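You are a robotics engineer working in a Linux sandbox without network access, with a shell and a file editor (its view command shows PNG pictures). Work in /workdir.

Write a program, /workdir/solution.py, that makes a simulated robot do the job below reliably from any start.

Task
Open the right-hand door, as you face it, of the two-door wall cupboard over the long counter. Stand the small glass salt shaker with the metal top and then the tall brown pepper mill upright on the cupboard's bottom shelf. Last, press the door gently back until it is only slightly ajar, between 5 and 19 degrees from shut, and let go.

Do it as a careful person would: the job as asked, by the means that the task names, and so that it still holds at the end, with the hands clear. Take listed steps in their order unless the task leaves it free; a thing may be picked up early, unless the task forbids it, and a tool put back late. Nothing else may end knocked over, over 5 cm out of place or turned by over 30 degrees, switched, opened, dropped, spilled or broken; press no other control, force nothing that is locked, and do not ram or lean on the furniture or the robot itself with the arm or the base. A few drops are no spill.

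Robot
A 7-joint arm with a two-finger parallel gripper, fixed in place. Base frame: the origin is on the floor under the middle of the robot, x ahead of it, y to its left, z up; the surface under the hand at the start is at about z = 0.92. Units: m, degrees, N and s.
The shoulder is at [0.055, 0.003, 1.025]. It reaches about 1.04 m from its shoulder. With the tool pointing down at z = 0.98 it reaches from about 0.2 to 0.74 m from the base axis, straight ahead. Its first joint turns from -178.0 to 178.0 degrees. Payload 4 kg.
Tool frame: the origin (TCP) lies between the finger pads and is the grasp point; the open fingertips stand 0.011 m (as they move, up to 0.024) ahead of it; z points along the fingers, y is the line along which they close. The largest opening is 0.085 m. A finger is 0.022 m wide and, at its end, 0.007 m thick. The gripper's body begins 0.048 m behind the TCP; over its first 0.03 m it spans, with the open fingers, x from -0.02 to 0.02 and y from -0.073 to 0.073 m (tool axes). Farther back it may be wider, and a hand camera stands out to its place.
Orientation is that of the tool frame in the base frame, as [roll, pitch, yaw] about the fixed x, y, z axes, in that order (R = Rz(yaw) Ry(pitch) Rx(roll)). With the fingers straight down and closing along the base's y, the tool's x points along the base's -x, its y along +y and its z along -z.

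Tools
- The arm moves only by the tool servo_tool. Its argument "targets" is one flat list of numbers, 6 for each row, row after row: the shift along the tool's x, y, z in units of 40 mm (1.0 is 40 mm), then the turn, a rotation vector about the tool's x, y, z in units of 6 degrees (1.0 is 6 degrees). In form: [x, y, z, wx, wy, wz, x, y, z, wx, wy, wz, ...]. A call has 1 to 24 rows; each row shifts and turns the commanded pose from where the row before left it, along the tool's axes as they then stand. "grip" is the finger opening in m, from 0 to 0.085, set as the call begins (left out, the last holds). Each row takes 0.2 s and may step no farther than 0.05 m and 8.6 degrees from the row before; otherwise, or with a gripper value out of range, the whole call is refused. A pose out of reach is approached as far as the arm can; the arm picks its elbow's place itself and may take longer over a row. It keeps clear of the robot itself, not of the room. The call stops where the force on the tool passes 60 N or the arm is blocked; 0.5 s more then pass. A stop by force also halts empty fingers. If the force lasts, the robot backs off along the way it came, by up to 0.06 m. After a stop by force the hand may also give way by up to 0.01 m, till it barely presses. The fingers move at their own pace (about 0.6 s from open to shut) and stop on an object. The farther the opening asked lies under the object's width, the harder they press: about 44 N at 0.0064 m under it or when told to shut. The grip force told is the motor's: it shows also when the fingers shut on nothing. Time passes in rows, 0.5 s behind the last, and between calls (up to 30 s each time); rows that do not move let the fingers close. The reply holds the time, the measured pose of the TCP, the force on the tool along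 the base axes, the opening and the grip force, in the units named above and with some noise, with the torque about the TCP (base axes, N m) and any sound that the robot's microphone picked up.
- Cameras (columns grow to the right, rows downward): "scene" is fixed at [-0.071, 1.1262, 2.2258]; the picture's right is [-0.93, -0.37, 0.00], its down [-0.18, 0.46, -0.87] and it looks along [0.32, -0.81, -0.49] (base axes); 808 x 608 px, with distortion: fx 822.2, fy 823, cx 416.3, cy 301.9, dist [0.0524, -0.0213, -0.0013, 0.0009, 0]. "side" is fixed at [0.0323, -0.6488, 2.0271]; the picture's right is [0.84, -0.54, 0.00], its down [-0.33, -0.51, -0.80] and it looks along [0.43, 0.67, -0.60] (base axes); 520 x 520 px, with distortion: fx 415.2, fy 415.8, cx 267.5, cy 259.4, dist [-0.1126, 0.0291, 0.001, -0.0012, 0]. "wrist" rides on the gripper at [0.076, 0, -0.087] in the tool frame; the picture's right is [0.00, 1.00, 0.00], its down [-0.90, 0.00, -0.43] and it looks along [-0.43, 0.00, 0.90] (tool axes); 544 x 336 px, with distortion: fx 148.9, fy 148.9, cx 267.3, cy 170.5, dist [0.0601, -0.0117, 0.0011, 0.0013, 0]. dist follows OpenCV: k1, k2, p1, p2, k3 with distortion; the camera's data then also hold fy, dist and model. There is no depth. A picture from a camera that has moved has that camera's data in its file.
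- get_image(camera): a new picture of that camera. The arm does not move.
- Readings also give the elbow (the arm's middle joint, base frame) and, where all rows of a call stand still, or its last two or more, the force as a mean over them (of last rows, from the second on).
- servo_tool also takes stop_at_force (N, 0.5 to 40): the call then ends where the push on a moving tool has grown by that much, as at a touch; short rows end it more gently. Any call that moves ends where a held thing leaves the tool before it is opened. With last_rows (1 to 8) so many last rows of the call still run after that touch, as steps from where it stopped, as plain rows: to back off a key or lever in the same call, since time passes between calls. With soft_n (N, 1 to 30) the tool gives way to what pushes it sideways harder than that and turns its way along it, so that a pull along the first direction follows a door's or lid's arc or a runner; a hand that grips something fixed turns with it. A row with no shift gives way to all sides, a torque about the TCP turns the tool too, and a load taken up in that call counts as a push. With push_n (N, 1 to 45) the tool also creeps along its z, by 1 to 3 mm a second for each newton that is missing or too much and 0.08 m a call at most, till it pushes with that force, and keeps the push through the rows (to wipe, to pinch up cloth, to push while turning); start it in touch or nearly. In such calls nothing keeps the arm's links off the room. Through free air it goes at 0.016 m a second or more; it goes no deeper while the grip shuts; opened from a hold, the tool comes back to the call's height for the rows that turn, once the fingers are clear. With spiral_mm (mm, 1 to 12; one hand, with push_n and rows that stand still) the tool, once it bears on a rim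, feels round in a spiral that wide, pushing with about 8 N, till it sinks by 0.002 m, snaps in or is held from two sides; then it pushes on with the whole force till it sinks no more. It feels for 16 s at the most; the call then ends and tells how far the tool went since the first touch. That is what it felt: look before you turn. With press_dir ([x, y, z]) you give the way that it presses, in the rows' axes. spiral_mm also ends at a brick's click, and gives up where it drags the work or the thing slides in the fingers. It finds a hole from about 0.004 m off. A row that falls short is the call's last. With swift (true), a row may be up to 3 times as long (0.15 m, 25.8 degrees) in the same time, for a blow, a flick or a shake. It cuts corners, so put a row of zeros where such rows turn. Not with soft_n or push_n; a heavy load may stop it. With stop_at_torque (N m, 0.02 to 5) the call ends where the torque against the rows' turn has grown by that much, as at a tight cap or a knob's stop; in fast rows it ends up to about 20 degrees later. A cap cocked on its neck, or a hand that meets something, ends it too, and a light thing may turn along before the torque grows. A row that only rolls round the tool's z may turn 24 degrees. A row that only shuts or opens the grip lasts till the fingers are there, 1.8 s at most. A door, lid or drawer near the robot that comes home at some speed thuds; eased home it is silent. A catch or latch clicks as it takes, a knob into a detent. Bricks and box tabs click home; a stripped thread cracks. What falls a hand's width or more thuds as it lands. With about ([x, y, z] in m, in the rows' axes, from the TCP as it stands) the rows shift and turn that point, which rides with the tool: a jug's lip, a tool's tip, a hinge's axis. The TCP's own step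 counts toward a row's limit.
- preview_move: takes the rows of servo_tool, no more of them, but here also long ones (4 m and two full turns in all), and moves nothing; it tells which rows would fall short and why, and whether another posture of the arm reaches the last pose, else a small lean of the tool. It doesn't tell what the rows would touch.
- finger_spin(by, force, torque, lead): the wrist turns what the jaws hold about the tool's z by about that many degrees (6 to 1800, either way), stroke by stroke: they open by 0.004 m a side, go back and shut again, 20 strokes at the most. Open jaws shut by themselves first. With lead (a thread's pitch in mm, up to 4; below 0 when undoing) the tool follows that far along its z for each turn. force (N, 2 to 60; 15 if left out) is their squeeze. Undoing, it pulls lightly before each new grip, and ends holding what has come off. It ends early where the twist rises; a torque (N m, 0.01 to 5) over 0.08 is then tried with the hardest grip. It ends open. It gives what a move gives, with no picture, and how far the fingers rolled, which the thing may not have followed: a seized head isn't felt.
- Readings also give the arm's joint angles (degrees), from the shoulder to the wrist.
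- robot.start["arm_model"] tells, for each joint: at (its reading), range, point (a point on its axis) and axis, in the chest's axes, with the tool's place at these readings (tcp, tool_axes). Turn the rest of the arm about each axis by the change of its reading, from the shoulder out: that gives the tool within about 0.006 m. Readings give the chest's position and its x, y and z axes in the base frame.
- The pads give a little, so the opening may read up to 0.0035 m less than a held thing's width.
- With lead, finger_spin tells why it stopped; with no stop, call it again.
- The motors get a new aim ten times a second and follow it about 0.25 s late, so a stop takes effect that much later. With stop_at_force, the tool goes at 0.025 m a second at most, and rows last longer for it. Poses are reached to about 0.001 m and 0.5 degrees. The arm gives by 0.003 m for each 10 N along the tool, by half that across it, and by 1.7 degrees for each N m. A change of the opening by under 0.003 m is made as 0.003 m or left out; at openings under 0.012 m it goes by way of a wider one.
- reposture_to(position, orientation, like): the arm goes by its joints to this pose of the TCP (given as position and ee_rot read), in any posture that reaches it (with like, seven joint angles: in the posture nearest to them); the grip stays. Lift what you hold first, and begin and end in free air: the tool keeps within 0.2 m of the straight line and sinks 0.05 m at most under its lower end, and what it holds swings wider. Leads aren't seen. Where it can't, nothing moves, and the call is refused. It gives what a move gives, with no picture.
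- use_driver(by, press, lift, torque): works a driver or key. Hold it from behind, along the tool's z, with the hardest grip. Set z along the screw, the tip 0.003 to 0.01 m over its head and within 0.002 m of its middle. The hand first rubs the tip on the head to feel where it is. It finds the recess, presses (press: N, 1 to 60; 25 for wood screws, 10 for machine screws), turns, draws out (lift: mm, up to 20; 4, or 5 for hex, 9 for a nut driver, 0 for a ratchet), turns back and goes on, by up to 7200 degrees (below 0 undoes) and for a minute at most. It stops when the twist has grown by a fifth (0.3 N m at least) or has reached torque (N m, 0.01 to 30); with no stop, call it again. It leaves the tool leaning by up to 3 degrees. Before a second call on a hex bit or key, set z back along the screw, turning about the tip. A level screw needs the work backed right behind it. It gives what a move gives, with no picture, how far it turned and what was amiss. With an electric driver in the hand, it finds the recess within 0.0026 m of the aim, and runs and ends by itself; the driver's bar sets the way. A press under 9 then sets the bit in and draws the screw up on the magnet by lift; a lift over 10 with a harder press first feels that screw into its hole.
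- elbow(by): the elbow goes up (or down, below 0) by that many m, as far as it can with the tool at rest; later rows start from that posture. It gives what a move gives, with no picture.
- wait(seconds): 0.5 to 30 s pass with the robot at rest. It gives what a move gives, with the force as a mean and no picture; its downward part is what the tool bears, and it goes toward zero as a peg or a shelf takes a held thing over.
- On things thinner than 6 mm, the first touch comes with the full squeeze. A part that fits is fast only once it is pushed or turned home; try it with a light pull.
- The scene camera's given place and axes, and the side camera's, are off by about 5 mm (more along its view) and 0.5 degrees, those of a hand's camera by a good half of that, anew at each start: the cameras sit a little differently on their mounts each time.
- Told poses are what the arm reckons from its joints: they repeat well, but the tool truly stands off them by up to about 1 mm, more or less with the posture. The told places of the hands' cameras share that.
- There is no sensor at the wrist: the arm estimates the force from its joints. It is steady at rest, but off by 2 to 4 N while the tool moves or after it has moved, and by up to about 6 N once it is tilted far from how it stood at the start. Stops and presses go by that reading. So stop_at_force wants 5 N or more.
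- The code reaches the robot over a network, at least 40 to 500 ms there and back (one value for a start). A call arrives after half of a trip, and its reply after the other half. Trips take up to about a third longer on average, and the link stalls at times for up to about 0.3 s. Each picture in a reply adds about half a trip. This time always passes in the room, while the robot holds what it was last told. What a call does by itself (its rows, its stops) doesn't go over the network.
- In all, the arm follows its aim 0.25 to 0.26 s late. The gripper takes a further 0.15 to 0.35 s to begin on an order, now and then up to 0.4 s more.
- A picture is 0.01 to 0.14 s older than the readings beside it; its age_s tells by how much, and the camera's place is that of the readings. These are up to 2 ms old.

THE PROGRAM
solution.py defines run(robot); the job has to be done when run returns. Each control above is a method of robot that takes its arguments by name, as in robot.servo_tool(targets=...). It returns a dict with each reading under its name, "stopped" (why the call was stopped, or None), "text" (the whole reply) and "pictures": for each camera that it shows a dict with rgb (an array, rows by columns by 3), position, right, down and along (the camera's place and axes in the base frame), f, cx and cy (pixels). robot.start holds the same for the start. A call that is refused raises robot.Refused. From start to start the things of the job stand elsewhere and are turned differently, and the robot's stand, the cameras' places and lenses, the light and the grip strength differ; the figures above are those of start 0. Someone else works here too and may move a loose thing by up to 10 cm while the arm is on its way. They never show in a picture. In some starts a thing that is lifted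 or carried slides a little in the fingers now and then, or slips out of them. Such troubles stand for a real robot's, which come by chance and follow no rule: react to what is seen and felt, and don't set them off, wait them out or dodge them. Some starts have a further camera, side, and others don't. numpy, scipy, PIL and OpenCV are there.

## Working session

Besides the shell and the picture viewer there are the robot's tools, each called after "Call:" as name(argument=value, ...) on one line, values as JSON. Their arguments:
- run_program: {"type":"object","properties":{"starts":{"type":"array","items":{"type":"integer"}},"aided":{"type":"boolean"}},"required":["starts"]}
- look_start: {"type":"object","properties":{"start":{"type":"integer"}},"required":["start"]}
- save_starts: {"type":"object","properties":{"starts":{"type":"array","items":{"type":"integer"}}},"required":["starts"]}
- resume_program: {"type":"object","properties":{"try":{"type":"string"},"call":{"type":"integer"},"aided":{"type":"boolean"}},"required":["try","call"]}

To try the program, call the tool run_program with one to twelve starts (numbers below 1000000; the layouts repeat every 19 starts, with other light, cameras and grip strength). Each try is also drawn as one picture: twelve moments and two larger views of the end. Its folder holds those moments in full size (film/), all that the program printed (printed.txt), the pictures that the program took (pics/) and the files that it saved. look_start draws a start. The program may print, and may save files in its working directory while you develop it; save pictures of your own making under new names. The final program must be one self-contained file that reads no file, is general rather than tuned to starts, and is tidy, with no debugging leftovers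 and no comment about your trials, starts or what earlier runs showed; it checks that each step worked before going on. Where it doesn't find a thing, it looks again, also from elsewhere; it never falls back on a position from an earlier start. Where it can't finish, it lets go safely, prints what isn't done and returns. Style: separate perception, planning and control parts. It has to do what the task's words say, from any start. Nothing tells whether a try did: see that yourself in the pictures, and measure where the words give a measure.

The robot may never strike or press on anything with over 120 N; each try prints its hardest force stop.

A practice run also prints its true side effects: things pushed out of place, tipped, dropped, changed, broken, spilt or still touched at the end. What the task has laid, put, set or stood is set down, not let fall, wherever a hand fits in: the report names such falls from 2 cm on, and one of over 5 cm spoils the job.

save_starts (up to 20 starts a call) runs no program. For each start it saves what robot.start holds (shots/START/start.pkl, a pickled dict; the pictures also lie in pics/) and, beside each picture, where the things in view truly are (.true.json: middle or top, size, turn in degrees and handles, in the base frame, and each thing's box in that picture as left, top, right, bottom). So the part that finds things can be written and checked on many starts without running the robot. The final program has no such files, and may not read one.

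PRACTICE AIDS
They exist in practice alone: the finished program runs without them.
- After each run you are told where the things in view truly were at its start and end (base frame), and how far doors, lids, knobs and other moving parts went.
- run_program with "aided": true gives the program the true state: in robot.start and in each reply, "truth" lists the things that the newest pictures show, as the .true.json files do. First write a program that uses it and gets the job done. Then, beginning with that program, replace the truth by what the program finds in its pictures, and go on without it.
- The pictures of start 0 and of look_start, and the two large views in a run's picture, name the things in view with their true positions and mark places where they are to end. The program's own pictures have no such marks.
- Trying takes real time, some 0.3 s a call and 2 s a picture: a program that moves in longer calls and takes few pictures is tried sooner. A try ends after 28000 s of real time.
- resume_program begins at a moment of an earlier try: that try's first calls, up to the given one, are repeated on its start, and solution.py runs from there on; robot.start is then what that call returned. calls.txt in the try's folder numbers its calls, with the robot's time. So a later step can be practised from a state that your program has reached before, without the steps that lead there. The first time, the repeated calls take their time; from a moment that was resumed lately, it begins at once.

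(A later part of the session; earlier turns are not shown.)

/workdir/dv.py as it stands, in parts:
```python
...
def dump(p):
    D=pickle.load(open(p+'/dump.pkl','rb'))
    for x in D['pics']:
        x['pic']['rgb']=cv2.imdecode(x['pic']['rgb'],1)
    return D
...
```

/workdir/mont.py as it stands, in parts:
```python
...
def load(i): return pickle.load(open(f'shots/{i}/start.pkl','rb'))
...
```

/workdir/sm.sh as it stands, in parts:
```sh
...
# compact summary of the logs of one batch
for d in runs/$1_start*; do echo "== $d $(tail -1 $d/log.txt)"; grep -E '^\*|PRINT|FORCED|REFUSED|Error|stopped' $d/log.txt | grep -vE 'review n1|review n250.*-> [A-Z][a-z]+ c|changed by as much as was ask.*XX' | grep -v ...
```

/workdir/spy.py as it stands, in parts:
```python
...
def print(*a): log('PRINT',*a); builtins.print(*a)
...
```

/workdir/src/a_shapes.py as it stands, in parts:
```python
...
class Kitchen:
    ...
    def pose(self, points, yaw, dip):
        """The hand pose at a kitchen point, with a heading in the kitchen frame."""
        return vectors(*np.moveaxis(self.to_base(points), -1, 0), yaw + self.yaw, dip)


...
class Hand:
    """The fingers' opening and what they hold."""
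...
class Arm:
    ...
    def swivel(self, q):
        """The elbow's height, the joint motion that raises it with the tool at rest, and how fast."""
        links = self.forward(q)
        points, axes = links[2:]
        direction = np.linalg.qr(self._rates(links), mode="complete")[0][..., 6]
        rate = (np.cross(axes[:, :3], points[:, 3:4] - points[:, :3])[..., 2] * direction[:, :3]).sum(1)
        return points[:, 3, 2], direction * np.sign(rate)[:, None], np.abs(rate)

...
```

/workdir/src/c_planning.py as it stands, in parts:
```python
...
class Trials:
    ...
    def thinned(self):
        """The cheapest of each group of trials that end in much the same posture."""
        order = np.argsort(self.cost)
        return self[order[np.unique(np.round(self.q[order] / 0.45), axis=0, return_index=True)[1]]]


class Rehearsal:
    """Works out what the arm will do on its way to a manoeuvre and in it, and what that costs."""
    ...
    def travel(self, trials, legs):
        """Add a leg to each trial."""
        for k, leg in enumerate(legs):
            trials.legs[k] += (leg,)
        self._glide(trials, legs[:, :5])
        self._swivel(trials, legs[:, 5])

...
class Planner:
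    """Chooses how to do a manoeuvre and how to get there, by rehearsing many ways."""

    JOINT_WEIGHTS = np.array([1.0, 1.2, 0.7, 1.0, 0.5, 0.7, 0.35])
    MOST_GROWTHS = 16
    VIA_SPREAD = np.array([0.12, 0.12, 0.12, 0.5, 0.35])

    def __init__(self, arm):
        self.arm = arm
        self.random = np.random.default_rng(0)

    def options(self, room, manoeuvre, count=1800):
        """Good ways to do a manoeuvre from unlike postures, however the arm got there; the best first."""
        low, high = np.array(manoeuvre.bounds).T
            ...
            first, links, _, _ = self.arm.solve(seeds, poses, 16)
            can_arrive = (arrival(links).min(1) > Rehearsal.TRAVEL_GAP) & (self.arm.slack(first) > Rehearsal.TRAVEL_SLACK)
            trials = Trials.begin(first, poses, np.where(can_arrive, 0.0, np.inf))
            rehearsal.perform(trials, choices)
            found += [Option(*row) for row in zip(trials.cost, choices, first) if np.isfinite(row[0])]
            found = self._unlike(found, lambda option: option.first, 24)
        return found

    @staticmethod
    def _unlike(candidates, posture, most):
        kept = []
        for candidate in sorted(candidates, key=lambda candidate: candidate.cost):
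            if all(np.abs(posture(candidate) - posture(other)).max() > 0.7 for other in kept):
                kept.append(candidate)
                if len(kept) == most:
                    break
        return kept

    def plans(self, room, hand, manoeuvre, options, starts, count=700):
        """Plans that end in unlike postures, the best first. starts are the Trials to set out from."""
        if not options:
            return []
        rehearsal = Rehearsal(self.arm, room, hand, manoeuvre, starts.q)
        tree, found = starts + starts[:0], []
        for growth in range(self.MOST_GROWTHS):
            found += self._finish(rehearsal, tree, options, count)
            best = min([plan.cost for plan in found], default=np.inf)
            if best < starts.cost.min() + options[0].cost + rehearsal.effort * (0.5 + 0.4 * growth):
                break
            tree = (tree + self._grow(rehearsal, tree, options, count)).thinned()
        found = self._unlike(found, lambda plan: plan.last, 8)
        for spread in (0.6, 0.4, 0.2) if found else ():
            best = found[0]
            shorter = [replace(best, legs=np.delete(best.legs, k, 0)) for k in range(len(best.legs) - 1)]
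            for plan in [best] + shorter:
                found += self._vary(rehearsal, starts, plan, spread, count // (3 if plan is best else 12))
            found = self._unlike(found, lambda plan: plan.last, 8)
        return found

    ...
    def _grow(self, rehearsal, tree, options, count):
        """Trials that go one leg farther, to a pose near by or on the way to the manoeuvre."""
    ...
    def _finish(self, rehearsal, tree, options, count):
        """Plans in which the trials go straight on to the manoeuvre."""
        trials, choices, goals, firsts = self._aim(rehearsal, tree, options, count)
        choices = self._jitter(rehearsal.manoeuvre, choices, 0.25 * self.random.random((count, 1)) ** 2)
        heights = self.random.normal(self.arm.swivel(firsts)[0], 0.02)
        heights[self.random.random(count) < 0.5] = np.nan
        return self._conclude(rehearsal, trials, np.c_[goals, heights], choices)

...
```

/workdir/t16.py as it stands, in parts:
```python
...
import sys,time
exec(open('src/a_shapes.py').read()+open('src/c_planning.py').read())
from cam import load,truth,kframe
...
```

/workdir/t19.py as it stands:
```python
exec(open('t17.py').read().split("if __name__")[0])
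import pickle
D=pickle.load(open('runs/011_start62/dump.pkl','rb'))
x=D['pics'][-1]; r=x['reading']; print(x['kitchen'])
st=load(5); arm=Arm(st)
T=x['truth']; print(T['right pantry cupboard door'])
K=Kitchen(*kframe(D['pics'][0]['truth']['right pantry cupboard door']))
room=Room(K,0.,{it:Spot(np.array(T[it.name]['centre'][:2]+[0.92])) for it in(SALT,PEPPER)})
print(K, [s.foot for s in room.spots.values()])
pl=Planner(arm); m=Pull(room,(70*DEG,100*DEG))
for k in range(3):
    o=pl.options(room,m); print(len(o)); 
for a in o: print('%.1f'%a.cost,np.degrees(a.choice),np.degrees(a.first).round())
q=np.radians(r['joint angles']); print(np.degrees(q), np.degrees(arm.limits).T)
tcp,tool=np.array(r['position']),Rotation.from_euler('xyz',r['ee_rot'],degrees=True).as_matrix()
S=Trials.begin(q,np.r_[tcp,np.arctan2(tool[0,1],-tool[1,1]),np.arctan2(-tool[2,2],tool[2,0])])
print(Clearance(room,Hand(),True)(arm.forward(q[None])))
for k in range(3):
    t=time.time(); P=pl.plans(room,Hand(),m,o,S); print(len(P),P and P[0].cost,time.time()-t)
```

```bash
cd /workdir && cat runs/008_start0/log.txt | cut -c1-260; grep -n -B3 -A10 reposture exlib.py t11.py | cut -c1-240 | head -80; ls runs/00[2346]*; grep -c reposture runs/*/calls.txt | grep -v ':0'
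```

```text
[0.4, -0.05, 1.3, 0, 1.2] t12.2 pred [ -97   19 -120   67   24  100  -13] diff [0 0 0 0 0 0 0] dz 0.023 ease 0.063 err 0.0012 True
-0.05 t1.8 pred [ -68   34 -133   67   51  116  -37] diff [-1 -1  1  0 -1 -1  1] dz -0.047 ease 0.000 err 0.0009 : 0.0
joint angles: [-69.2, 33.4, -131.9, 67.5, 49.5, 114.9, -35.6]
elbow: [0.1261, -0.2192, 1.3789]
chest position: [0.0, -0.0, 1.0249]
chest axes: [[1.0, 0.0, 0.0], [0.0, 1.0, 0.0], [0.0, 0.0, 1.0]]
0.04 t1.6 pred [ -91   21 -121   67   29  102  -17] diff [ 4  2 -1  0  3  2 -3] dz 0.035 ease 0.000 err 0.0008 None
[0.42, -0.2, 1.35, -0.4, 0.6] t2.9 pred [-118   35 -145   89   59   76  -39] diff [1 0 0 0 0 1 0] dz -0.046 ease 0.122 err 0.0008 True
-0.1 t2.5 pred [ -74   50 -158   89   92  117  -52] diff [-4 -1  2  0 -3 -3  0] dz -0.064 ease 0.000 err 0.0008 None
[0.5, 0.0, 1.45, 0.2, 0.0] t3.5 pred [ -60   56 -158  105  108   84  -53] diff [-14  -4   6   0  -7 -16  -4] dz -0.018 ease 0.190 err 0.0008 True
-0.08 t2.6 pred [ -27   61 -174  106  131  117  -36] diff [-8 -1  4  0 -7 -6 -6] dz -0.056 ease 0.000 err 0.0010 None
0.15 t4.7 pred [-127   33 -146  105   50   15  -31] diff [ 3  1  0  0  7  2 -7] dz 0.147 ease 0.000 err 0.0009 None
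[0.5, 0.2, 1.25, 0.9, 0.1] t3.7 pred [ -77   43 -110  122   67   -6  -26] diff [ 0 -1  0  0 -2 -1  2] dz -0.036 ease 0.075 err 0.0010 True
-0.05 t4.8 pred [ -71   51 -116  123  -63   -9  107] diff [ -3  -4   3  -1  34   6 -35] dz -0.029 ease 0.000 err 0.0005 None
[0.4, -0.3, 1.2, -0.9, 0.1] t7.1 pred [-138   16 -126  141  -50  -57   45] diff [ 4  2  2  0 -2 -3  2] dz 0.114 ease 0.073 err 0.0023 True
0.1 t1.5 pred [-175   11 -152  142  -42  -46   34] diff [30  4 22 -1 -7 -8  9] dz 0.007 ease 0.000 err 0.0022 None
-0.2 t3.6 pred [ -82   57 -127  141  -58 -117   80] diff [0 0 0 0 0 0 0] dz -0.172 ease 0.000 err 0.0021 None
0.1 t1.9 pred [-103   38 -119  141  -59  -88   65] diff [ 2  1  0  0  0 -2  1] dz 0.095 ease 0.000 err 0.0024 None
[0.5, 0, 1.5, 0, -0.4] t5.0 pred [ -86   41 -141  118  -42  -60   83] diff [0 0 0 0 0 0 0] dz -0.011 ease 0.111 err 0.0005 True
[0.35, -0.3, 1.5, 0.8, -0.4] t4.8 pred [ -76   83 -175   67 -124  -78  175] diff [ -33  -21   65   -4   89  150 -110] dz -0.122 ease 0.043 err 0.0007 True
-0.1 t2.4 pred [ -96   77 -144   64    9   65   40] diff [-1  0  1  0 -2  0  1] dz -0.097 ease 0.000 err 0.0008 None
[0.45, 0, 1.25, 0.8, 0.8] t4.9 pred [ -93   40 -122   88   18   71   24] diff [ 0  0  0  0 -1  0  1] dz 0.225 ease 0.151 err 0.0009 True
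{'stopped': None, 'text': 'every row is in reach', 'every row is in reach': '', 'pictures': {}}
exlib.py-31-    def grip(s,g): return s.rec(s.r.servo_tool(targets=[0]*6,grip=g),'grip')
exlib.py-32-    def repo(s,p,R,like=None):
exlib.py-33-        kw={} if like is None else dict(like=[float(x) for x in like])
exlib.py:34:        o=s.rec(s.r.reposture_to(position=[float(x) for x in p],orientation=[float(x) for x in Rot.from_matrix(R).as_euler('xyz',degrees=True)],**kw),'repo'); s.cmd=s.pose(); return o
exlib.py-35-    def pic(s,*cams):
exlib.py-36-        for c in cams or ['wrist']:
exlib.py-37-            o=s.rec(s.r.get_image(camera=c),'pic',False); s.pics.append((c,o['pictures'][c],{k:v for k,v in o.items() if k!='pictures'}))
exlib.py-38-    def dump(s): pickle.dump(dict(log=s.log,pics=s.pics),open('dump.pkl','wb'))
exlib.py-39-def Rz(a): return Rot.from_euler('z',a,degrees=True).as_matrix()
--
t11.py-10-    pics={x['call']:x for x in D['pics']}
t11.py-11-    for i,(n,kw,o) in enumerate(D['log']):
t11.py-12-        if i+1 in pics: door=np.radians(pics[i+1]['truth']['right pantry cupboard door']['now'])
t11.py:13:        if n=='reposture_to' and not o['stopped']:
t11.py-14-            like=np.radians(kw['like']); res=np.radians(o['joint angles'])
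t11.py-15-            cl=Clearance(arm,Room(K,door),Hand())
t11.py-16-            rows.append((p[-2:],i+1,q,like,res,cl,o['t']-t))
t11.py-17-        if 'joint angles' in o: q=np.radians(o['joint angles'])
t11.py-18-        t=o.get('t',0) if 't' in o else t
t11.py-19-print(len(rows))
t11.py-20-dq=np.array([np.degrees(np.abs(r[3]-r[4]).max()) for r in rows]); print(np.percentile(dq,[10,25,50,75,90,95]))
t11.py-21-for r,d in zip(rows,dq):
t11.py-22-    if d>9:
t11.py-23-        g=r[5](joint_line(r[2],r[3])); ge=g[-1]; gr=r[5](r[4][None])[0]
runs/002_start13:
pics

runs/003_start0:
calls.txt
dump.pkl
film
film.png
pics
printed.txt
solution.py

runs/004_start0:
calls.txt
dump.pkl
film
film.png
pics
printed.txt
solution.py

runs/006_start0:
calls.txt
dump.pkl
film
film.png
pics
printed.txt
solution.py
runs/004_start0/calls.txt:10
runs/006_start0/calls.txt:19
runs/007_start39/calls.txt:10
runs/007_start40/calls.txt:20
runs/007_start42/calls.txt:28
runs/007_start43/calls.txt:27
runs/007_start44/calls.txt:36
runs/007_start45/calls.txt:31
runs/007_start46/calls.txt:30
runs/007_start47/calls.txt:20
runs/007_start48/calls.txt:9
runs/007_start49/calls.txt:33
runs/007_start50/calls.txt:9
runs/007_start51/calls.txt:29
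```

```bash
cd /workdir && cat > t20.py <<'E'
import pickle,glob,numpy as np
np.set_printoptions(precision=2,suppress=True,linewidth=220)
rows=[]
for p in sorted(glob.glob('runs/007*')):
    D=pickle.load(open(p+'/dump.pkl','rb')); q=None;t=0
    for i,l in enumerate(D['log']):
        n,kw,o=l[:3]
        if n=='reposture_to':
            rows.append((p[-2:],i+1,np.array(q if q is not None else [0]*7),np.array(kw['like']),np.array(o['joint angles']),o['t']-t,o['stopped']))
        if 'joint angles' in o: q=o['joint angles']
        t=o.get('t',t)
dq=np.array([np.abs(r[3]-r[4]).max() for r in rows]); print(len(rows),np.percentile(dq,[10,25,50,75,90,95,99]))
for r,d in zip(rows,dq):
    if d>20 or r[6]: print(r[0],r[1],r[2].round(),r[3].round(),r[4].round(),'%.1f'%r[5],(r[6] or '')[:60])
E
python t20.py; grep -h -i refus runs/007*/printed.txt | cut -c1-200 | sort | uniq -c | sort -rn | head
```

```text
282 [  0.44   0.84   2.11   5.59  13.46  39.72 100.75]
39 36 [-50.  28. -14. 120. 124. -95. -31.] [  2.  12.  -4.  95. 114. -72. -81.] [-32.  25. -10. 113. 117. -88. -42.] 4.0 the held thing left the tool; the commanded pose is now the 
40 67 [  47.   27.   49.  110.   72.   78. -138.] [  53.   13.   44.  100.   67.   50. -103.] [  48.   26.   49.  109.   73.   71. -135.] 2.0 the held thing left the tool; the commanded pose is now the 
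42 81 [ 38. -24.  30.  58. -24.  48.  23.] [ 58. -41.  38.  49. -32.  62.  30.] [ 48. -35.  52.  50. -57.  70.  38.] 2.4 
43 1 [0 0 0 0 0 0 0] [-113.  -57.  -22.   88.  -68.   99.  -62.] [-85. -43. -40.  87. -37.  70. -84.] 4.7 
43 2 [-85. -43. -40.  87. -37.  70. -84.] [-93. -62.  -9.  87. -71.  82. -41.] [-53. -46. -38.  86. -10.  48. -82.] 2.4 
43 30 [  56.  -66.   42.   78.  151.  -67. -135.] [  49.  -66.   32.   85.  120.  -32. -108.] [   9.  -23.   83.   86.   53. -100. -114.] 6.4 
43 37 [ 26. -60.  30. 110.  -4.  97.  47.] [ 30. -69.   2.  96.   3.  84.  35.] [ -7. -60.  30.  97. -29.  95.  79.] 7.8 
43 39 [ -8. -69.  22.  84. -29.  98.  80.] [ -6. -77.   6.  69. -25. 100.  72.] [ 32. -55. -64.  68.  39. 106.  16.] 4.6 
43 53 [-28. -72. -69. 129.   7.  54. -74.] [-14. -71. -65. 112.   6.  59. -63.] [-28. -72. -69. 129.   7.  54. -74.] 4.8 the held thing left the tool; the commanded pose is now the 
44 6 [  24.    3.  -59.  100.  113.   88. -103.] [  45.   -1.  -20.   96.  116.   65. -106.] [  24.   -0.  -40.   96.  116.   65. -106.] 4.5 
44 24 [  75.  -60.   61.   50.  151.  -84. -130.] [  66.  -61.   46.   65.  116.  -39. -101.] [  51.  -37.   88.   66.   68.  -74. -100.] 5.5 
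44 65 [  44.  -69.   25.  115. -156.  -77.   -9.] [  49.  -86.   50.  113. -159.  -61.  -56.] [  33.  -33.  104.  114.  -44.   81. -158.] 13.8 
45 3 [  9. -33.   1. 107.  32.  41. -72.] [ -2. -53.  -4. 119.  26.   7. -28.] [ 66. -45. -11. 118.  96.  73. -78.] 4.2 
45 5 [ 60. -56.   2. 112.  74.  52. -50.] [ 60. -67.  14. 106.  54.  37. -23.] [-12. -34.  42. 107.  99. -69. -94.] 7.0 
45 51 [102. -39.  36.  56.  68.  75. -12.] [ 62. -56.  37.  82.  47.  86.   9.] [ 45. -44.  52.  83.  21.  72.  29.] 4.2 
45 55 [ 40. -64.  40.  95.  43.  91.   8.] [ 51. -98.  73.  86.  17.  73.  72.] [ 53. -68. 118.  86. -30.  79. 114.] 12.1 
45 71 [  61.  -77.   13.   66.  -84.  -66. -157.] [  56.  -74.  -18.   58.  -47.  -98. -158.] [  75.  -39. -105.   57.   53.  -97. -106.] 7.8 
46 82 [-117.   30. -139.   61.   11.   56.    8.] [-124.   44. -151.   46.  -21.   85.   30.] [-145.   32. -115.   45.  -70.  103.   45.] 4.8 
48 3 [ 17. -24. -11. 108.  27.  38. -73.] [  7. -44. -16. 120.   2.  -6. -13.] [ 68. -36.  -7. 120. 106.  52. -98.] 4.8 
49 3 [ 16. -26. -24. 109. -50.   1.  90.] [ 28. -42. -15. 123. -72. -30.  69.] [116. -35.   4. 124. -66. -98.  95.] 5.8 
49 87 [ 64. -24.  42.  72.  30.  38.  -9.] [ 73. -55.   2.  59.  32.  63.  -2.] [ 29. -38.  56.  60. -64.  77.  46.] 7.6 
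50 19 [  89.  -60.   51.   68.  153.  -72. -132.] [  66.  -54.   33.   84.  152.  -62. -137.] [  39.  -36.   51.   84.  114.  -88. -113.] 3.7 
     21   REFUSED reposture_to it found no way there; nothing moved
```

```bash
cd /workdir && cat >> t19.py <<'E'
reh=Rehearsal(arm,room,Hand(),m,S.q); tree=S+S[:0]
for g in range(40):
    f=pl._finish(reh,tree,o,700); tree=(tree+pl._grow(reh,tree,o,700)).thinned()
    F=np.array([a.first for a in o]); d=np.linalg.norm((F-tree.q[:,None])*pl.JOINT_WEIGHTS,axis=2).min(1); k=d.argmin()
    print(g,len(f),len(tree.q),'%.2f'%d[k],np.degrees(tree.q[k]).round(),tree.pose[k],'%.1f'%tree.cost[k],tree.tries[k],'%.1f'%tree.cost.max())
E
python t19.py | tail -42
```

```text
0 [] 3.502162456512451
0 [] 3.6141085624694824
0 0 66 2.52 [-94. -41. -37.  64. -84.  54.  24.] [ 0.547  0.21   1.624  0.075 -0.113] 1.3 0.0 13.5
1 0 123 2.52 [-94. -41. -37.  64. -84.  54.  24.] [ 0.547  0.21   1.624  0.075 -0.113] 1.3 29.0 13.5
2 0 182 2.43 [ -90.  -37.  -54.   70. -134.   56.   60.] [ 0.484  0.391  1.676  0.824 -0.429] 2.0 0.0 13.5
3 0 264 2.43 [ -90.  -37.  -54.   70. -134.   56.   60.] [ 0.484  0.391  1.676  0.824 -0.429] 2.0 11.0 13.5
4 0 323 2.36 [ -89.  -63.  -48.   74.   75.   16. -128.] [ 0.433  0.304  1.69  -0.373 -0.99 ] 6.2 0.0 13.5
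5 0 389 2.36 [ -89.  -63.  -48.   74.   75.   16. -128.] [ 0.433  0.304  1.69  -0.373 -0.99 ] 6.2 0.0 13.5
6 0 443 2.36 [ -89.  -63.  -48.   74.   75.   16. -128.] [ 0.433  0.304  1.69  -0.373 -0.99 ] 6.2 0.0 13.5
7 0 499 2.07 [ -96.  -27. -108.   51.   92.   23. -108.] [ 0.563  0.346  1.718  0.052 -0.635] 4.4 0.0 13.5
8 0 546 2.07 [ -96.  -27. -108.   51.   92.   23. -108.] [ 0.563  0.346  1.718  0.052 -0.635] 4.4 0.0 17.0
9 0 592 2.07 [ -96.  -27. -108.   51.   92.   23. -108.] [ 0.563  0.346  1.718  0.052 -0.635] 4.4 0.0 17.0
10 0 647 2.07 [ -96.  -27. -108.   51.   92.   23. -108.] [ 0.563  0.346  1.718  0.052 -0.635] 4.4 0.0 17.0
11 0 695 2.07 [ -96.  -27. -108.   51.   92.   23. -108.] [ 0.563  0.346  1.718  0.052 -0.635] 4.4 1.0 17.0
12 0 732 2.07 [ -96.  -27. -108.   51.   92.   23. -108.] [ 0.563  0.346  1.718  0.052 -0.635] 4.4 3.0 17.0
13 0 779 2.07 [ -96.  -27. -108.   51.   92.   23. -108.] [ 0.563  0.346  1.718  0.052 -0.635] 4.4 3.0 19.0
14 0 820 2.07 [ -96.  -27. -108.   51.   92.   23. -108.] [ 0.563  0.346  1.718  0.052 -0.635] 4.4 4.0 19.0
15 0 860 2.07 [ -96.  -27. -108.   51.   92.   23. -108.] [ 0.563  0.346  1.718  0.052 -0.635] 4.4 4.0 19.0
16 0 904 2.07 [ -96.  -27. -108.   51.   92.   23. -108.] [ 0.563  0.346  1.718  0.052 -0.635] 4.4 4.0 19.0
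17 0 941 2.07 [ -96.  -27. -108.   51.   92.   23. -108.] [ 0.563  0.346  1.718  0.052 -0.635] 4.4 4.0 19.0
18 0 979 2.07 [ -96.  -27. -108.   51.   92.   23. -108.] [ 0.563  0.346  1.718  0.052 -0.635] 4.4 4.0 19.0
19 0 1015 2.07 [ -96.  -27. -108.   51.   92.   23. -108.] [ 0.563  0.346  1.718  0.052 -0.635] 4.4 4.0 19.0
20 0 1047 2.07 [ -96.  -27. -108.   51.   92.   23. -108.] [ 0.563  0.346  1.718  0.052 -0.635] 4.4 4.0 19.0
21 0 1089 2.04 [ -95.  -44.  -92.   68.   84.   57. -100.] [ 0.529  0.201  1.6   -0.811 -0.727] 8.8 0.0 19.0
22 0 1117 2.04 [ -95.  -44.  -92.   68.   84.   57. -100.] [ 0.529  0.201  1.6   -0.811 -0.727] 8.8 0.0 19.0
23 0 1158 2.04 [ -95.  -44.  -92.   68.   84.   57. -100.] [ 0.529  0.201  1.6   -0.811 -0.727] 8.8 0.0 19.0
24 0 1192 2.00 [ -91.  -31. -103.   82.  -94.   30.   66.] [0.579 0.51  1.309 0.728 0.224] 3.9 0.0 19.0
25 0 1223 2.00 [ -91.  -31. -103.   82.  -94.   30.   66.] [0.579 0.51  1.309 0.728 0.224] 3.9 1.0 19.0
26 0 1258 2.00 [ -91.  -31. -103.   82.  -94.   30.   66.] [0.579 0.51  1.309 0.728 0.224] 3.9 1.0 19.0
27 0 1294 2.00 [ -91.  -31. -103.   82.  -94.   30.   66.] [0.579 0.51  1.309 0.728 0.224] 3.9 2.0 19.0
28 0 1334 1.98 [-91. -41. -84.  68.  72.  63. -82.] [ 0.473  0.111  1.605 -1.05  -0.556] 8.6 0.0 19.0
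29 0 1368 1.98 [-91. -41. -84.  68.  72.  63. -82.] [ 0.473  0.111  1.605 -1.05  -0.556] 8.6 0.0 19.0
30 0 1402 1.98 [-91. -41. -84.  68.  72.  63. -82.] [ 0.473  0.111  1.605 -1.05  -0.556] 8.6 0.0 19.0
31 0 1438 1.98 [-91. -41. -84.  68.  72.  63. -82.] [ 0.473  0.111  1.605 -1.05  -0.556] 8.6 0.0 19.0
32 0 1471 1.98 [-91. -41. -84.  68.  72.  63. -82.] [ 0.473  0.111  1.605 -1.05  -0.556] 8.6 0.0 19.0
33 0 1493 1.98 [-91. -41. -84.  68.  72.  63. -82.] [ 0.473  0.111  1.605 -1.05  -0.556] 8.6 0.0 19.0
34 0 1529 1.98 [-91. -41. -84.  68.  72.  63. -82.] [ 0.473  0.111  1.605 -1.05  -0.556] 8.6 0.0 19.0
35 0 1564 1.98 [-91. -41. -84.  68.  72.  63. -82.] [ 0.473  0.111  1.605 -1.05  -0.556] 8.6 0.0 19.0
36 0 1585 1.98 [-91. -41. -84.  68.  72.  63. -82.] [ 0.473  0.111  1.605 -1.05  -0.556] 8.6 0.0 19.0
37 0 1618 1.98 [-91. -41. -84.  68.  72.  63. -82.] [ 0.473  0.111  1.605 -1.05  -0.556] 8.6 0.0 19.0
38 0 1653 1.98 [-91. -41. -84.  68.  72.  63. -82.] [ 0.473  0.111  1.605 -1.05  -0.556] 8.6 0.0 19.0
39 0 1686 1.98 [-91. -41. -84.  68.  72.  63. -82.] [ 0.473  0.111  1.605 -1.05  -0.556] 8.6 0.0 19.0
```

```bash
cd /workdir && for d in shots/*; do ls $d/pics | grep -c side.png; done | sort | uniq -c; for d in runs/01[01]*; do echo $d $(grep -E '^\* (kitchen|refined)' $d/log.txt | sed -E "s/\('err', array\(//; s/\)\)//; s/ [0-9.]+s$//"); done; cat q1.py | head -40; ls shots | wc -l
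```

```text
     39 1
runs/010_start52 __pycache__ aid_job.py build.sh cam.py dv.py ex1.py exlib.py exp0.py exp1.py kin.py mont.py o1.txt o2.txt old_c_planning.txt old_d_control.txt p1.py p10.py p11.py p12.py p13.py p2.py p3.py p4.py p5.py p6.py p7.py p8.py p9.py pev.py pics plan0.py q1.py q2.py rows0.pkl rows1.pkl runs shots sm.sh solution.py spy.py src src_bak1 start0 summ.py t1.py t10.py t11.py t12.py t13.py t14.py t15.py t16.py t17.py t18.py t19.py t2.py t20.py t3.py t4.py t5.py t6.py t7.py t8.py t9.py v kitchen [7.6, 1.2, 0.4] m0.89 __pycache__ aid_job.py build.sh cam.py dv.py ex1.py exlib.py exp0.py exp1.py kin.py mont.py o1.txt o2.txt old_c_planning.txt old_d_control.txt p1.py p10.py p11.py p12.py p13.py p2.py p3.py p4.py p5.py p6.py p7.py p8.py p9.py pev.py pics plan0.py q1.py q2.py rows0.pkl rows1.pkl runs shots sm.sh solution.py spy.py src src_bak1 start0 summ.py t1.py t10.py t11.py t12.py t13.py t14.py t15.py t16.py t17.py t18.py t19.py t2.py t20.py t3.py t4.py t5.py t6.py t7.py t8.py t9.py v refined [-0.1, 0.9, 0.3] m0.33 __pycache__ aid_job.py build.sh cam.py dv.py ex1.py exlib.py exp0.py exp1.py kin.py mont.py o1.txt o2.txt old_c_planning.txt old_d_control.txt p1.py p10.py p11.py p12.py p13.py p2.py p3.py p4.py p5.py p6.py p7.py p8.py p9.py pev.py pics plan0.py q1.py q2.py rows0.pkl rows1.pkl runs shots sm.sh solution.py spy.py src src_bak1 start0 summ.py t1.py t10.py t11.py t12.py t13.py t14.py t15.py t16.py t17.py t18.py t19.py t2.py t20.py t3.py t4.py t5.py t6.py t7.py t8.py t9.py v refined [5. , 2.7, 0.4] m0.32
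runs/010_start53 __pycache__ aid_job.py build.sh cam.py dv.py ex1.py exlib.py exp0.py exp1.py kin.py mont.py o1.txt o2.txt old_c_planning.txt old_d_control.txt p1.py p10.py p11.py p12.py p13.py p2.py p3.py p4.py p5.py p6.py p7.py p8.py p9.py pev.py pics plan0.py q1.py q2.py rows0.pkl rows1.pkl runs shots sm.sh solution.py spy.py src src_bak1 start0 summ.py t1.py t10.py t11.py t12.py t13.py t14.py t15.py t16.py t17.py t18.py t19.py t2.py t20.py t3.py t4.py t5.py t6.py t7.py t8.py t9.py v kitchen [ -2.4, -13.8, -0.2] m0.88 __pycache__ aid_job.py build.sh cam.py dv.py ex1.py exlib.py exp0.py exp1.py kin.py mont.py o1.txt o2.txt old_c_planning.txt old_d_control.txt p1.py p10.py p11.py p12.py p13.py p2.py p3.py p4.py p5.py p6.py p7.py p8.py p9.py pev.py pics plan0.py q1.py q2.py rows0.pkl rows1.pkl runs shots sm.sh solution.py spy.py src src_bak1 start0 summ.py t1.py t10.py t11.py t12.py t13.py t14.py t15.py t16.py t17.py t18.py t19.py t2.py t20.py t3.py t4.py t5.py t6.py t7.py t8.py t9.py v refined [ 1.9, 1.8, -0.2] m0.41 __pycache__ aid_job.py build.sh cam.py dv.py ex1.py exlib.py exp0.py exp1.py kin.py mont.py o1.txt o2.txt old_c_planning.txt old_d_control.txt p1.py p10.py p11.py p12.py p13.py p2.py p3.py p4.py p5.py p6.py p7.py p8.py p9.py pev.py pics plan0.py q1.py q2.py rows0.pkl rows1.pkl runs shots sm.sh solution.py spy.py src src_bak1 start0 summ.py t1.py t10.py t11.py t12.py t13.py t14.py t15.py t16.py t17.py t18.py t19.py t2.py t20.py t3.py t4.py t5.py t6.py t7.py t8.py t9.py v refined [ 0.9, 0.9, -0.2] m0.33
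runs/011_start54 __pycache__ aid_job.py build.sh cam.py dv.py ex1.py exlib.py exp0.py exp1.py kin.py mont.py o1.txt o2.txt old_c_planning.txt old_d_control.txt p1.py p10.py p11.py p12.py p13.py p2.py p3.py p4.py p5.py p6.py p7.py p8.py p9.py pev.py pics plan0.py q1.py q2.py rows0.pkl rows1.pkl runs shots sm.sh solution.py spy.py src src_bak1 start0 summ.py t1.py t10.py t11.py t12.py t13.py t14.py t15.py t16.py t17.py t18.py t19.py t2.py t20.py t3.py t4.py t5.py t6.py t7.py t8.py t9.py v kitchen [ -5.6, -10. , -0.1] m0.83 __pycache__ aid_job.py build.sh cam.py dv.py ex1.py exlib.py exp0.py exp1.py kin.py mont.py o1.txt o2.txt old_c_planning.txt old_d_control.txt p1.py p10.py p11.py p12.py p13.py p2.py p3.py p4.py p5.py p6.py p7.py p8.py p9.py pev.py pics plan0.py q1.py q2.py rows0.pkl rows1.pkl runs shots sm.sh solution.py spy.py src src_bak1 start0 summ.py t1.py t10.py t11.py t12.py t13.py t14.py t15.py t16.py t17.py t18.py t19.py t2.py t20.py t3.py t4.py t5.py t6.py t7.py t8.py t9.py v refined [0.1, 1.7, 0. ] m0.36 __pycache__ aid_job.py build.sh cam.py dv.py ex1.py exlib.py exp0.py exp1.py kin.py mont.py o1.txt o2.txt old_c_planning.txt old_d_control.txt p1.py p10.py p11.py p12.py p13.py p2.py p3.py p4.py p5.py p6.py p7.py p8.py p9.py pev.py pics plan0.py q1.py q2.py rows0.pkl rows1.pkl runs shots sm.sh solution.py spy.py src src_bak1 start0 summ.py t1.py t10.py t11.py t12.py t13.py t14.py t15.py t16.py t17.py t18.py t19.py t2.py t20.py t3.py t4.py t5.py t6.py t7.py t8.py t9.py v refined [0.4, 1.3, 0. ] m0.31
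runs/011_start55 __pycache__ aid_job.py build.sh cam.py dv.py ex1.py exlib.py exp0.py exp1.py kin.py mont.py o1.txt o2.txt old_c_planning.txt old_d_control.txt p1.py p10.py p11.py p12.py p13.py p2.py p3.py p4.py p5.py p6.py p7.py p8.py p9.py pev.py pics plan0.py q1.py q2.py rows0.pkl rows1.pkl runs shots sm.sh solution.py spy.py src src_bak1 start0 summ.py t1.py t10.py t11.py t12.py t13.py t14.py t15.py t16.py t17.py t18.py t19.py t2.py t20.py t3.py t4.py t5.py t6.py t7.py t8.py t9.py v kitchen [ 3.5, -2.5, 0. ] m0.83 __pycache__ aid_job.py build.sh cam.py dv.py ex1.py exlib.py exp0.py exp1.py kin.py mont.py o1.txt o2.txt old_c_planning.txt old_d_control.txt p1.py p10.py p11.py p12.py p13.py p2.py p3.py p4.py p5.py p6.py p7.py p8.py p9.py pev.py pics plan0.py q1.py q2.py rows0.pkl rows1.pkl runs shots sm.sh solution.py spy.py src src_bak1 start0 summ.py t1.py t10.py t11.py t12.py t13.py t14.py t15.py t16.py t17.py t18.py t19.py t2.py t20.py t3.py t4.py t5.py t6.py t7.py t8.py t9.py v refined [-0. , 2.2, -0.3] m0.39 __pycache__ aid_job.py build.sh cam.py dv.py ex1.py exlib.py exp0.py exp1.py kin.py mont.py o1.txt o2.txt old_c_planning.txt old_d_control.txt p1.py p10.py p11.py p12.py p13.py p2.py p3.py p4.py p5.py p6.py p7.py p8.py p9.py pev.py pics plan0.py q1.py q2.py rows0.pkl rows1.pkl runs shots sm.sh solution.py spy.py src src_bak1 start0 summ.py t1.py t10.py t11.py t12.py t13.py t14.py t15.py t16.py t17.py t18.py t19.py t2.py t20.py t3.py t4.py t5.py t6.py t7.py t8.py t9.py v refined [ 4.3, 0.8, -0.1] m0.33
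runs/011_start56 __pycache__ aid_job.py build.sh cam.py dv.py ex1.py exlib.py exp0.py exp1.py kin.py mont.py o1.txt o2.txt old_c_planning.txt old_d_control.txt p1.py p10.py p11.py p12.py p13.py p2.py p3.py p4.py p5.py p6.py p7.py p8.py p9.py pev.py pics plan0.py q1.py q2.py rows0.pkl rows1.pkl runs shots sm.sh solution.py spy.py src src_bak1 start0 summ.py t1.py t10.py t11.py t12.py t13.py t14.py t15.py t16.py t17.py t18.py t19.py t2.py t20.py t3.py t4.py t5.py t6.py t7.py t8.py t9.py v kitchen [ 3. , -0.9, 0.1] m0.80 __pycache__ aid_job.py build.sh cam.py dv.py ex1.py exlib.py exp0.py exp1.py kin.py mont.py o1.txt o2.txt old_c_planning.txt old_d_control.txt p1.py p10.py p11.py p12.py p13.py p2.py p3.py p4.py p5.py p6.py p7.py p8.py p9.py pev.py pics plan0.py q1.py q2.py rows0.pkl rows1.pkl runs shots sm.sh solution.py spy.py src src_bak1 start0 summ.py t1.py t10.py t11.py t12.py t13.py t14.py t15.py t16.py t17.py t18.py t19.py t2.py t20.py t3.py t4.py t5.py t6.py t7.py t8.py t9.py v refined [2.3, 1.6, 0.1] m0.34 __pycache__ aid_job.py build.sh cam.py dv.py ex1.py exlib.py exp0.py exp1.py kin.py mont.py o1.txt o2.txt old_c_planning.txt old_d_control.txt p1.py p10.py p11.py p12.py p13.py p2.py p3.py p4.py p5.py p6.py p7.py p8.py p9.py pev.py pics plan0.py q1.py q2.py rows0.pkl rows1.pkl runs shots sm.sh solution.py spy.py src src_bak1 start0 summ.py t1.py t10.py t11.py t12.py t13.py t14.py t15.py t16.py t17.py t18.py t19.py t2.py t20.py t3.py t4.py t5.py t6.py t7.py t8.py t9.py v refined [4.8, 3.3, 0.2] m0.32
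runs/011_start57 __pycache__ aid_job.py build.sh cam.py dv.py ex1.py exlib.py exp0.py exp1.py kin.py mont.py o1.txt o2.txt old_c_planning.txt old_d_control.txt p1.py p10.py p11.py p12.py p13.py p2.py p3.py p4.py p5.py p6.py p7.py p8.py p9.py pev.py pics plan0.py q1.py q2.py rows0.pkl rows1.pkl runs shots sm.sh solution.py spy.py src src_bak1 start0 summ.py t1.py t10.py t11.py t12.py t13.py t14.py t15.py t16.py t17.py t18.py t19.py t2.py t20.py t3.py t4.py t5.py t6.py t7.py t8.py t9.py v kitchen [ 2. , -6.5, 0. ] m1.11 __pycache__ aid_job.py build.sh cam.py dv.py ex1.py exlib.py exp0.py exp1.py kin.py mont.py o1.txt o2.txt old_c_planning.txt old_d_control.txt p1.py p10.py p11.py p12.py p13.py p2.py p3.py p4.py p5.py p6.py p7.py p8.py p9.py pev.py pics plan0.py q1.py q2.py rows0.pkl rows1.pkl runs shots sm.sh solution.py spy.py src src_bak1 start0 summ.py t1.py t10.py t11.py t12.py t13.py t14.py t15.py t16.py t17.py t18.py t19.py t2.py t20.py t3.py t4.py t5.py t6.py t7.py t8.py t9.py v refined [ 1.2, -0.8, -0.1] m0.37 __pycache__ aid_job.py build.sh cam.py dv.py ex1.py exlib.py exp0.py exp1.py kin.py mont.py o1.txt o2.txt old_c_planning.txt old_d_control.txt p1.py p10.py p11.py p12.py p13.py p2.py p3.py p4.py p5.py p6.py p7.py p8.py p9.py pev.py pics plan0.py q1.py q2.py rows0.pkl rows1.pkl runs shots sm.sh solution.py spy.py src src_bak1 start0 summ.py t1.py t10.py t11.py t12.py t13.py t14.py t15.py t16.py t17.py t18.py t19.py t2.py t20.py t3.py t4.py t5.py t6.py t7.py t8.py t9.py v refined [4.2, 1.6, 0.1] m0.32
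runs/011_start58 __pycache__ aid_job.py build.sh cam.py dv.py ex1.py exlib.py exp0.py exp1.py kin.py mont.py o1.txt o2.txt old_c_planning.txt old_d_control.txt p1.py p10.py p11.py p12.py p13.py p2.py p3.py p4.py p5.py p6.py p7.py p8.py p9.py pev.py pics plan0.py q1.py q2.py rows0.pkl rows1.pkl runs shots sm.sh solution.py spy.py src src_bak1 start0 summ.py t1.py t10.py t11.py t12.py t13.py t14.py t15.py t16.py t17.py t18.py t19.py t2.py t20.py t3.py t4.py t5.py t6.py t7.py t8.py t9.py v kitchen [-12.1, 4.2, -0.4] m0.90 __pycache__ aid_job.py build.sh cam.py dv.py ex1.py exlib.py exp0.py exp1.py kin.py mont.py o1.txt o2.txt old_c_planning.txt old_d_control.txt p1.py p10.py p11.py p12.py p13.py p2.py p3.py p4.py p5.py p6.py p7.py p8.py p9.py pev.py pics plan0.py q1.py q2.py rows0.pkl rows1.pkl runs shots sm.sh solution.py spy.py src src_bak1 start0 summ.py t1.py t10.py t11.py t12.py t13.py t14.py t15.py t16.py t17.py t18.py t19.py t2.py t20.py t3.py t4.py t5.py t6.py t7.py t8.py t9.py v refined [ 1.2, 5.3, -0.4] m0.36 __pycache__ aid_job.py build.sh cam.py dv.py ex1.py exlib.py exp0.py exp1.py kin.py mont.py o1.txt o2.txt old_c_planning.txt old_d_control.txt p1.py p10.py p11.py p12.py p13.py p2.py p3.py p4.py p5.py p6.py p7.py p8.py p9.py pev.py pics plan0.py q1.py q2.py rows0.pkl rows1.pkl runs shots sm.sh solution.py spy.py src src_bak1 start0 summ.py t1.py t10.py t11.py t12.py t13.py t14.py t15.py t16.py t17.py t18.py t19.py t2.py t20.py t3.py t4.py t5.py t6.py t7.py t8.py t9.py v refined [ 1.9, 1.5, -0.1] m0.28
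runs/011_start59 __pycache__ aid_job.py build.sh cam.py dv.py ex1.py exlib.py exp0.py exp1.py kin.py mont.py o1.txt o2.txt old_c_planning.txt old_d_control.txt p1.py p10.py p11.py p12.py p13.py p2.py p3.py p4.py p5.py p6.py p7.py p8.py p9.py pev.py pics plan0.py q1.py q2.py rows0.pkl rows1.pkl runs shots sm.sh solution.py spy.py src src_bak1 start0 summ.py t1.py t10.py t11.py t12.py t13.py t14.py t15.py t16.py t17.py t18.py t19.py t2.py t20.py t3.py t4.py t5.py t6.py t7.py t8.py t9.py v kitchen [-4.6, -1.9, 0.6] m0.81 __pycache__ aid_job.py build.sh cam.py dv.py ex1.py exlib.py exp0.py exp1.py kin.py mont.py o1.txt o2.txt old_c_planning.txt old_d_control.txt p1.py p10.py p11.py p12.py p13.py p2.py p3.py p4.py p5.py p6.py p7.py p8.py p9.py pev.py pics plan0.py q1.py q2.py rows0.pkl rows1.pkl runs shots sm.sh solution.py spy.py src src_bak1 start0 summ.py t1.py t10.py t11.py t12.py t13.py t14.py t15.py t16.py t17.py t18.py t19.py t2.py t20.py t3.py t4.py t5.py t6.py t7.py t8.py t9.py v refined [ 1.8, -4.6, 0.6] m0.36 __pycache__ aid_job.py build.sh cam.py dv.py ex1.py exlib.py exp0.py exp1.py kin.py mont.py o1.txt o2.txt old_c_planning.txt old_d_control.txt p1.py p10.py p11.py p12.py p13.py p2.py p3.py p4.py p5.py p6.py p7.py p8.py p9.py pev.py pics plan0.py q1.py q2.py rows0.pkl rows1.pkl runs shots sm.sh solution.py spy.py src src_bak1 start0 summ.py t1.py t10.py t11.py t12.py t13.py t14.py t15.py t16.py t17.py t18.py t19.py t2.py t20.py t3.py t4.py t5.py t6.py t7.py t8.py t9.py v refined [ 0.6, -0.2, 0.2] m0.31
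runs/011_start61 __pycache__ aid_job.py build.sh cam.py dv.py ex1.py exlib.py exp0.py exp1.py kin.py mont.py o1.txt o2.txt old_c_planning.txt old_d_control.txt p1.py p10.py p11.py p12.py p13.py p2.py p3.py p4.py p5.py p6.py p7.py p8.py p9.py pev.py pics plan0.py q1.py q2.py rows0.pkl rows1.pkl runs shots sm.sh solution.py spy.py src src_bak1 start0 summ.py t1.py t10.py t11.py t12.py t13.py t14.py t15.py t16.py t17.py t18.py t19.py t2.py t20.py t3.py t4.py t5.py t6.py t7.py t8.py t9.py v kitchen [-3.9, 1. , 0.1] m0.84 __pycache__ aid_job.py build.sh cam.py dv.py ex1.py exlib.py exp0.py exp1.py kin.py mont.py o1.txt o2.txt old_c_planning.txt old_d_control.txt p1.py p10.py p11.py p12.py p13.py p2.py p3.py p4.py p5.py p6.py p7.py p8.py p9.py pev.py pics plan0.py q1.py q2.py rows0.pkl rows1.pkl runs shots sm.sh solution.py spy.py src src_bak1 start0 summ.py t1.py t10.py t11.py t12.py t13.py t14.py t15.py t16.py t17.py t18.py t19.py t2.py t20.py t3.py t4.py t5.py t6.py t7.py t8.py t9.py v refined [ 0.9, 3.9, -0.2] m0.38 __pycache__ aid_job.py build.sh cam.py dv.py ex1.py exlib.py exp0.py exp1.py kin.py mont.py o1.txt o2.txt old_c_planning.txt old_d_control.txt p1.py p10.py p11.py p12.py p13.py p2.py p3.py p4.py p5.py p6.py p7.py p8.py p9.py pev.py pics plan0.py q1.py q2.py rows0.pkl rows1.pkl runs shots sm.sh solution.py spy.py src src_bak1 start0 summ.py t1.py t10.py t11.py t12.py t13.py t14.py t15.py t16.py t17.py t18.py t19.py t2.py t20.py t3.py t4.py t5.py t6.py t7.py t8.py t9.py v refined [ 0.7, 2.3, -0.1] m0.32
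runs/011_start62 __pycache__ aid_job.py build.sh cam.py dv.py ex1.py exlib.py exp0.py exp1.py kin.py mont.py o1.txt o2.txt old_c_planning.txt old_d_control.txt p1.py p10.py p11.py p12.py p13.py p2.py p3.py p4.py p5.py p6.py p7.py p8.py p9.py pev.py pics plan0.py q1.py q2.py rows0.pkl rows1.pkl runs shots sm.sh solution.py spy.py src src_bak1 start0 summ.py t1.py t10.py t11.py t12.py t13.py t14.py t15.py t16.py t17.py t18.py t19.py t2.py t20.py t3.py t4.py t5.py t6.py t7.py t8.py t9.py v kitchen [ 1. , -3.5, 0. ] m0.86 __pycache__ aid_job.py build.sh cam.py dv.py ex1.py exlib.py exp0.py exp1.py kin.py mont.py o1.txt o2.txt old_c_planning.txt old_d_control.txt p1.py p10.py p11.py p12.py p13.py p2.py p3.py p4.py p5.py p6.py p7.py p8.py p9.py pev.py pics plan0.py q1.py q2.py rows0.pkl rows1.pkl runs shots sm.sh solution.py spy.py src src_bak1 start0 summ.py t1.py t10.py t11.py t12.py t13.py t14.py t15.py t16.py t17.py t18.py t19.py t2.py t20.py t3.py t4.py t5.py t6.py t7.py t8.py t9.py v refined [14.2, -8.6, -0.3] m0.35
exec(open('pev.py').read())
import glob
for d in sorted(glob.glob('runs/01[01]*')):
    D=dump(d); W=[x for x in D['pics'] if x['cam']=='wrist' and x['reading']['finger_gap']>.084][:6]
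    print(d[-7:],*['%s %.2f'%((e*1000).round(1),m) for e,m in (mount_error(bare(x['pic']),*tool_of(x['reading'])) for x in W)])
D=dump('runs/011_start62'); x=D['pics'][-1]; save('v/a.png',cv2.resize(x['pic']['rgb'],None,fx=2,fy=2))
39
```

```bash
cd /workdir && cp -r src src_bak2 && python - <<'E'
s=open('src/c_planning.py').read()
s=s.replace('''            tree = (tree + self._grow(rehearsal, tree, options, count)).thinned()
''','''            if not found and growth >= self.PATIENCE:
                tree += self._roam(rehearsal, tree, count)
            tree = (tree + self._grow(rehearsal, tree, options, count)).thinned()
''')
s=s.replace('''    @staticmethod
    def _level(''','''    def _roam(self, rehearsal, tree, count):
        """Trials that go one leg farther in any direction, mostly from where few have been."""
        _, cells, crowds = np.unique(np.round(tree.q[:, :3] / 0.45), axis=0, return_inverse=True, return_counts=True)
        odds = 1.0 / crowds[cells.ravel()] ** 2.0
        trials = replace(tree[self.random.choice(odds.size, count, p=odds / odds.sum())], tries=np.zeros(count))
        vias = self.random.normal(trials.pose, self.random.uniform(0, 2, (count, 1)) * self.VIA_SPREAD)
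        heights = self.arm.swivel(trials.q)[0] + self.random.normal(0, 0.1, count)
        heights[self.random.random(count) < 0.6] = np.nan
        rehearsal.travel(trials, np.c_[self._level(rehearsal.hand, vias, trials.pose), heights])
        return trials[trials.alive]

    @staticmethod
    def _level(''')
s=s.replace("    MOST_GROWTHS = 16\n","    PATIENCE, MOST_GROWTHS = 3, 40\n")
open('src/c_planning.py','w').write(s)
s=open('t19.py').read()
s=s.replace("tree=(tree+pl._grow(reh,tree,o,700)).thinned()","tree+=pl._roam(reh,tree,700); tree=(tree+pl._grow(reh,tree,o,700)).thinned()").replace("    print(g,","    if g%3==0: print(g,").replace("range(3):\n    t=","range(1):\n    t=")
open('t19.py','w').write(s)
E
python t19.py | tail -15
```

```text
1 6.431860772052285 12.54156231880188
0 0 92 2.52 [-97. -44. -43.  58. -96.  36.  25.] [ 0.55   0.298  1.704  0.178 -0.42 ] 1.4 0.0 8.5
3 0 510 1.94 [-110.  -18.  -97.   75.    9.  -66.  -71.] [ 0.487  0.209  1.762  0.929 -1.078] 10.4 0.0 22.2
6 0 1002 1.35 [ -54.   38. -159.   80.   18.  -45.  -59.] [ 0.161  0.004  1.89   2.704 -1.561] 15.5 0.0 30.4
9 0 1567 0.82 [ -35.   49. -122.   94.  -11.  -35.   72.] [ 0.528  0.265  1.608  0.773 -0.654] 10.3 0.0 43.5
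12 0 2130 0.82 [ -35.   49. -122.   94.  -11.  -35.   72.] [ 0.528  0.265  1.608  0.773 -0.654] 10.3 0.0 46.2
15 0 2656 0.80 [ -41.   48. -125.   97.  -14.  -36.   72.] [ 0.519  0.245  1.605  0.746 -0.639] 10.6 0.0 52.5
18 0 3113 0.75 [-13.   1. -21.  93.  63.  49. -74.] [ 0.593 -0.135  1.308 -0.677  0.395] 16.8 0.0 54.1
21 0 3615 0.75 [-13.   1. -21.  93.  63.  49. -74.] [ 0.593 -0.135  1.308 -0.677  0.395] 16.8 0.0 70.8
24 0 4071 0.75 [-13.   1. -21.  93.  63.  49. -74.] [ 0.593 -0.135  1.308 -0.677  0.395] 16.8 0.0 73.5
27 0 4568 0.75 [-13.   1. -21.  93.  63.  49. -74.] [ 0.593 -0.135  1.308 -0.677  0.395] 16.8 0.0 73.5
30 0 5052 0.75 [-13.   1. -21.  93.  63.  49. -74.] [ 0.593 -0.135  1.308 -0.677  0.395] 16.8 0.0 73.5
33 0 5585 0.75 [-13.   1. -21.  93.  63.  49. -74.] [ 0.593 -0.135  1.308 -0.677  0.395] 16.8 0.0 70.8
36 0 6179 0.75 [-13.   1. -21.  93.  63.  49. -74.] [ 0.593 -0.135  1.308 -0.677  0.395] 16.8 0.0 70.8
39 0 6810 0.75 [-13.   1. -21.  93.  63.  49. -74.] [ 0.593 -0.135  1.308 -0.677  0.395] 16.8 0.0 70.8
```

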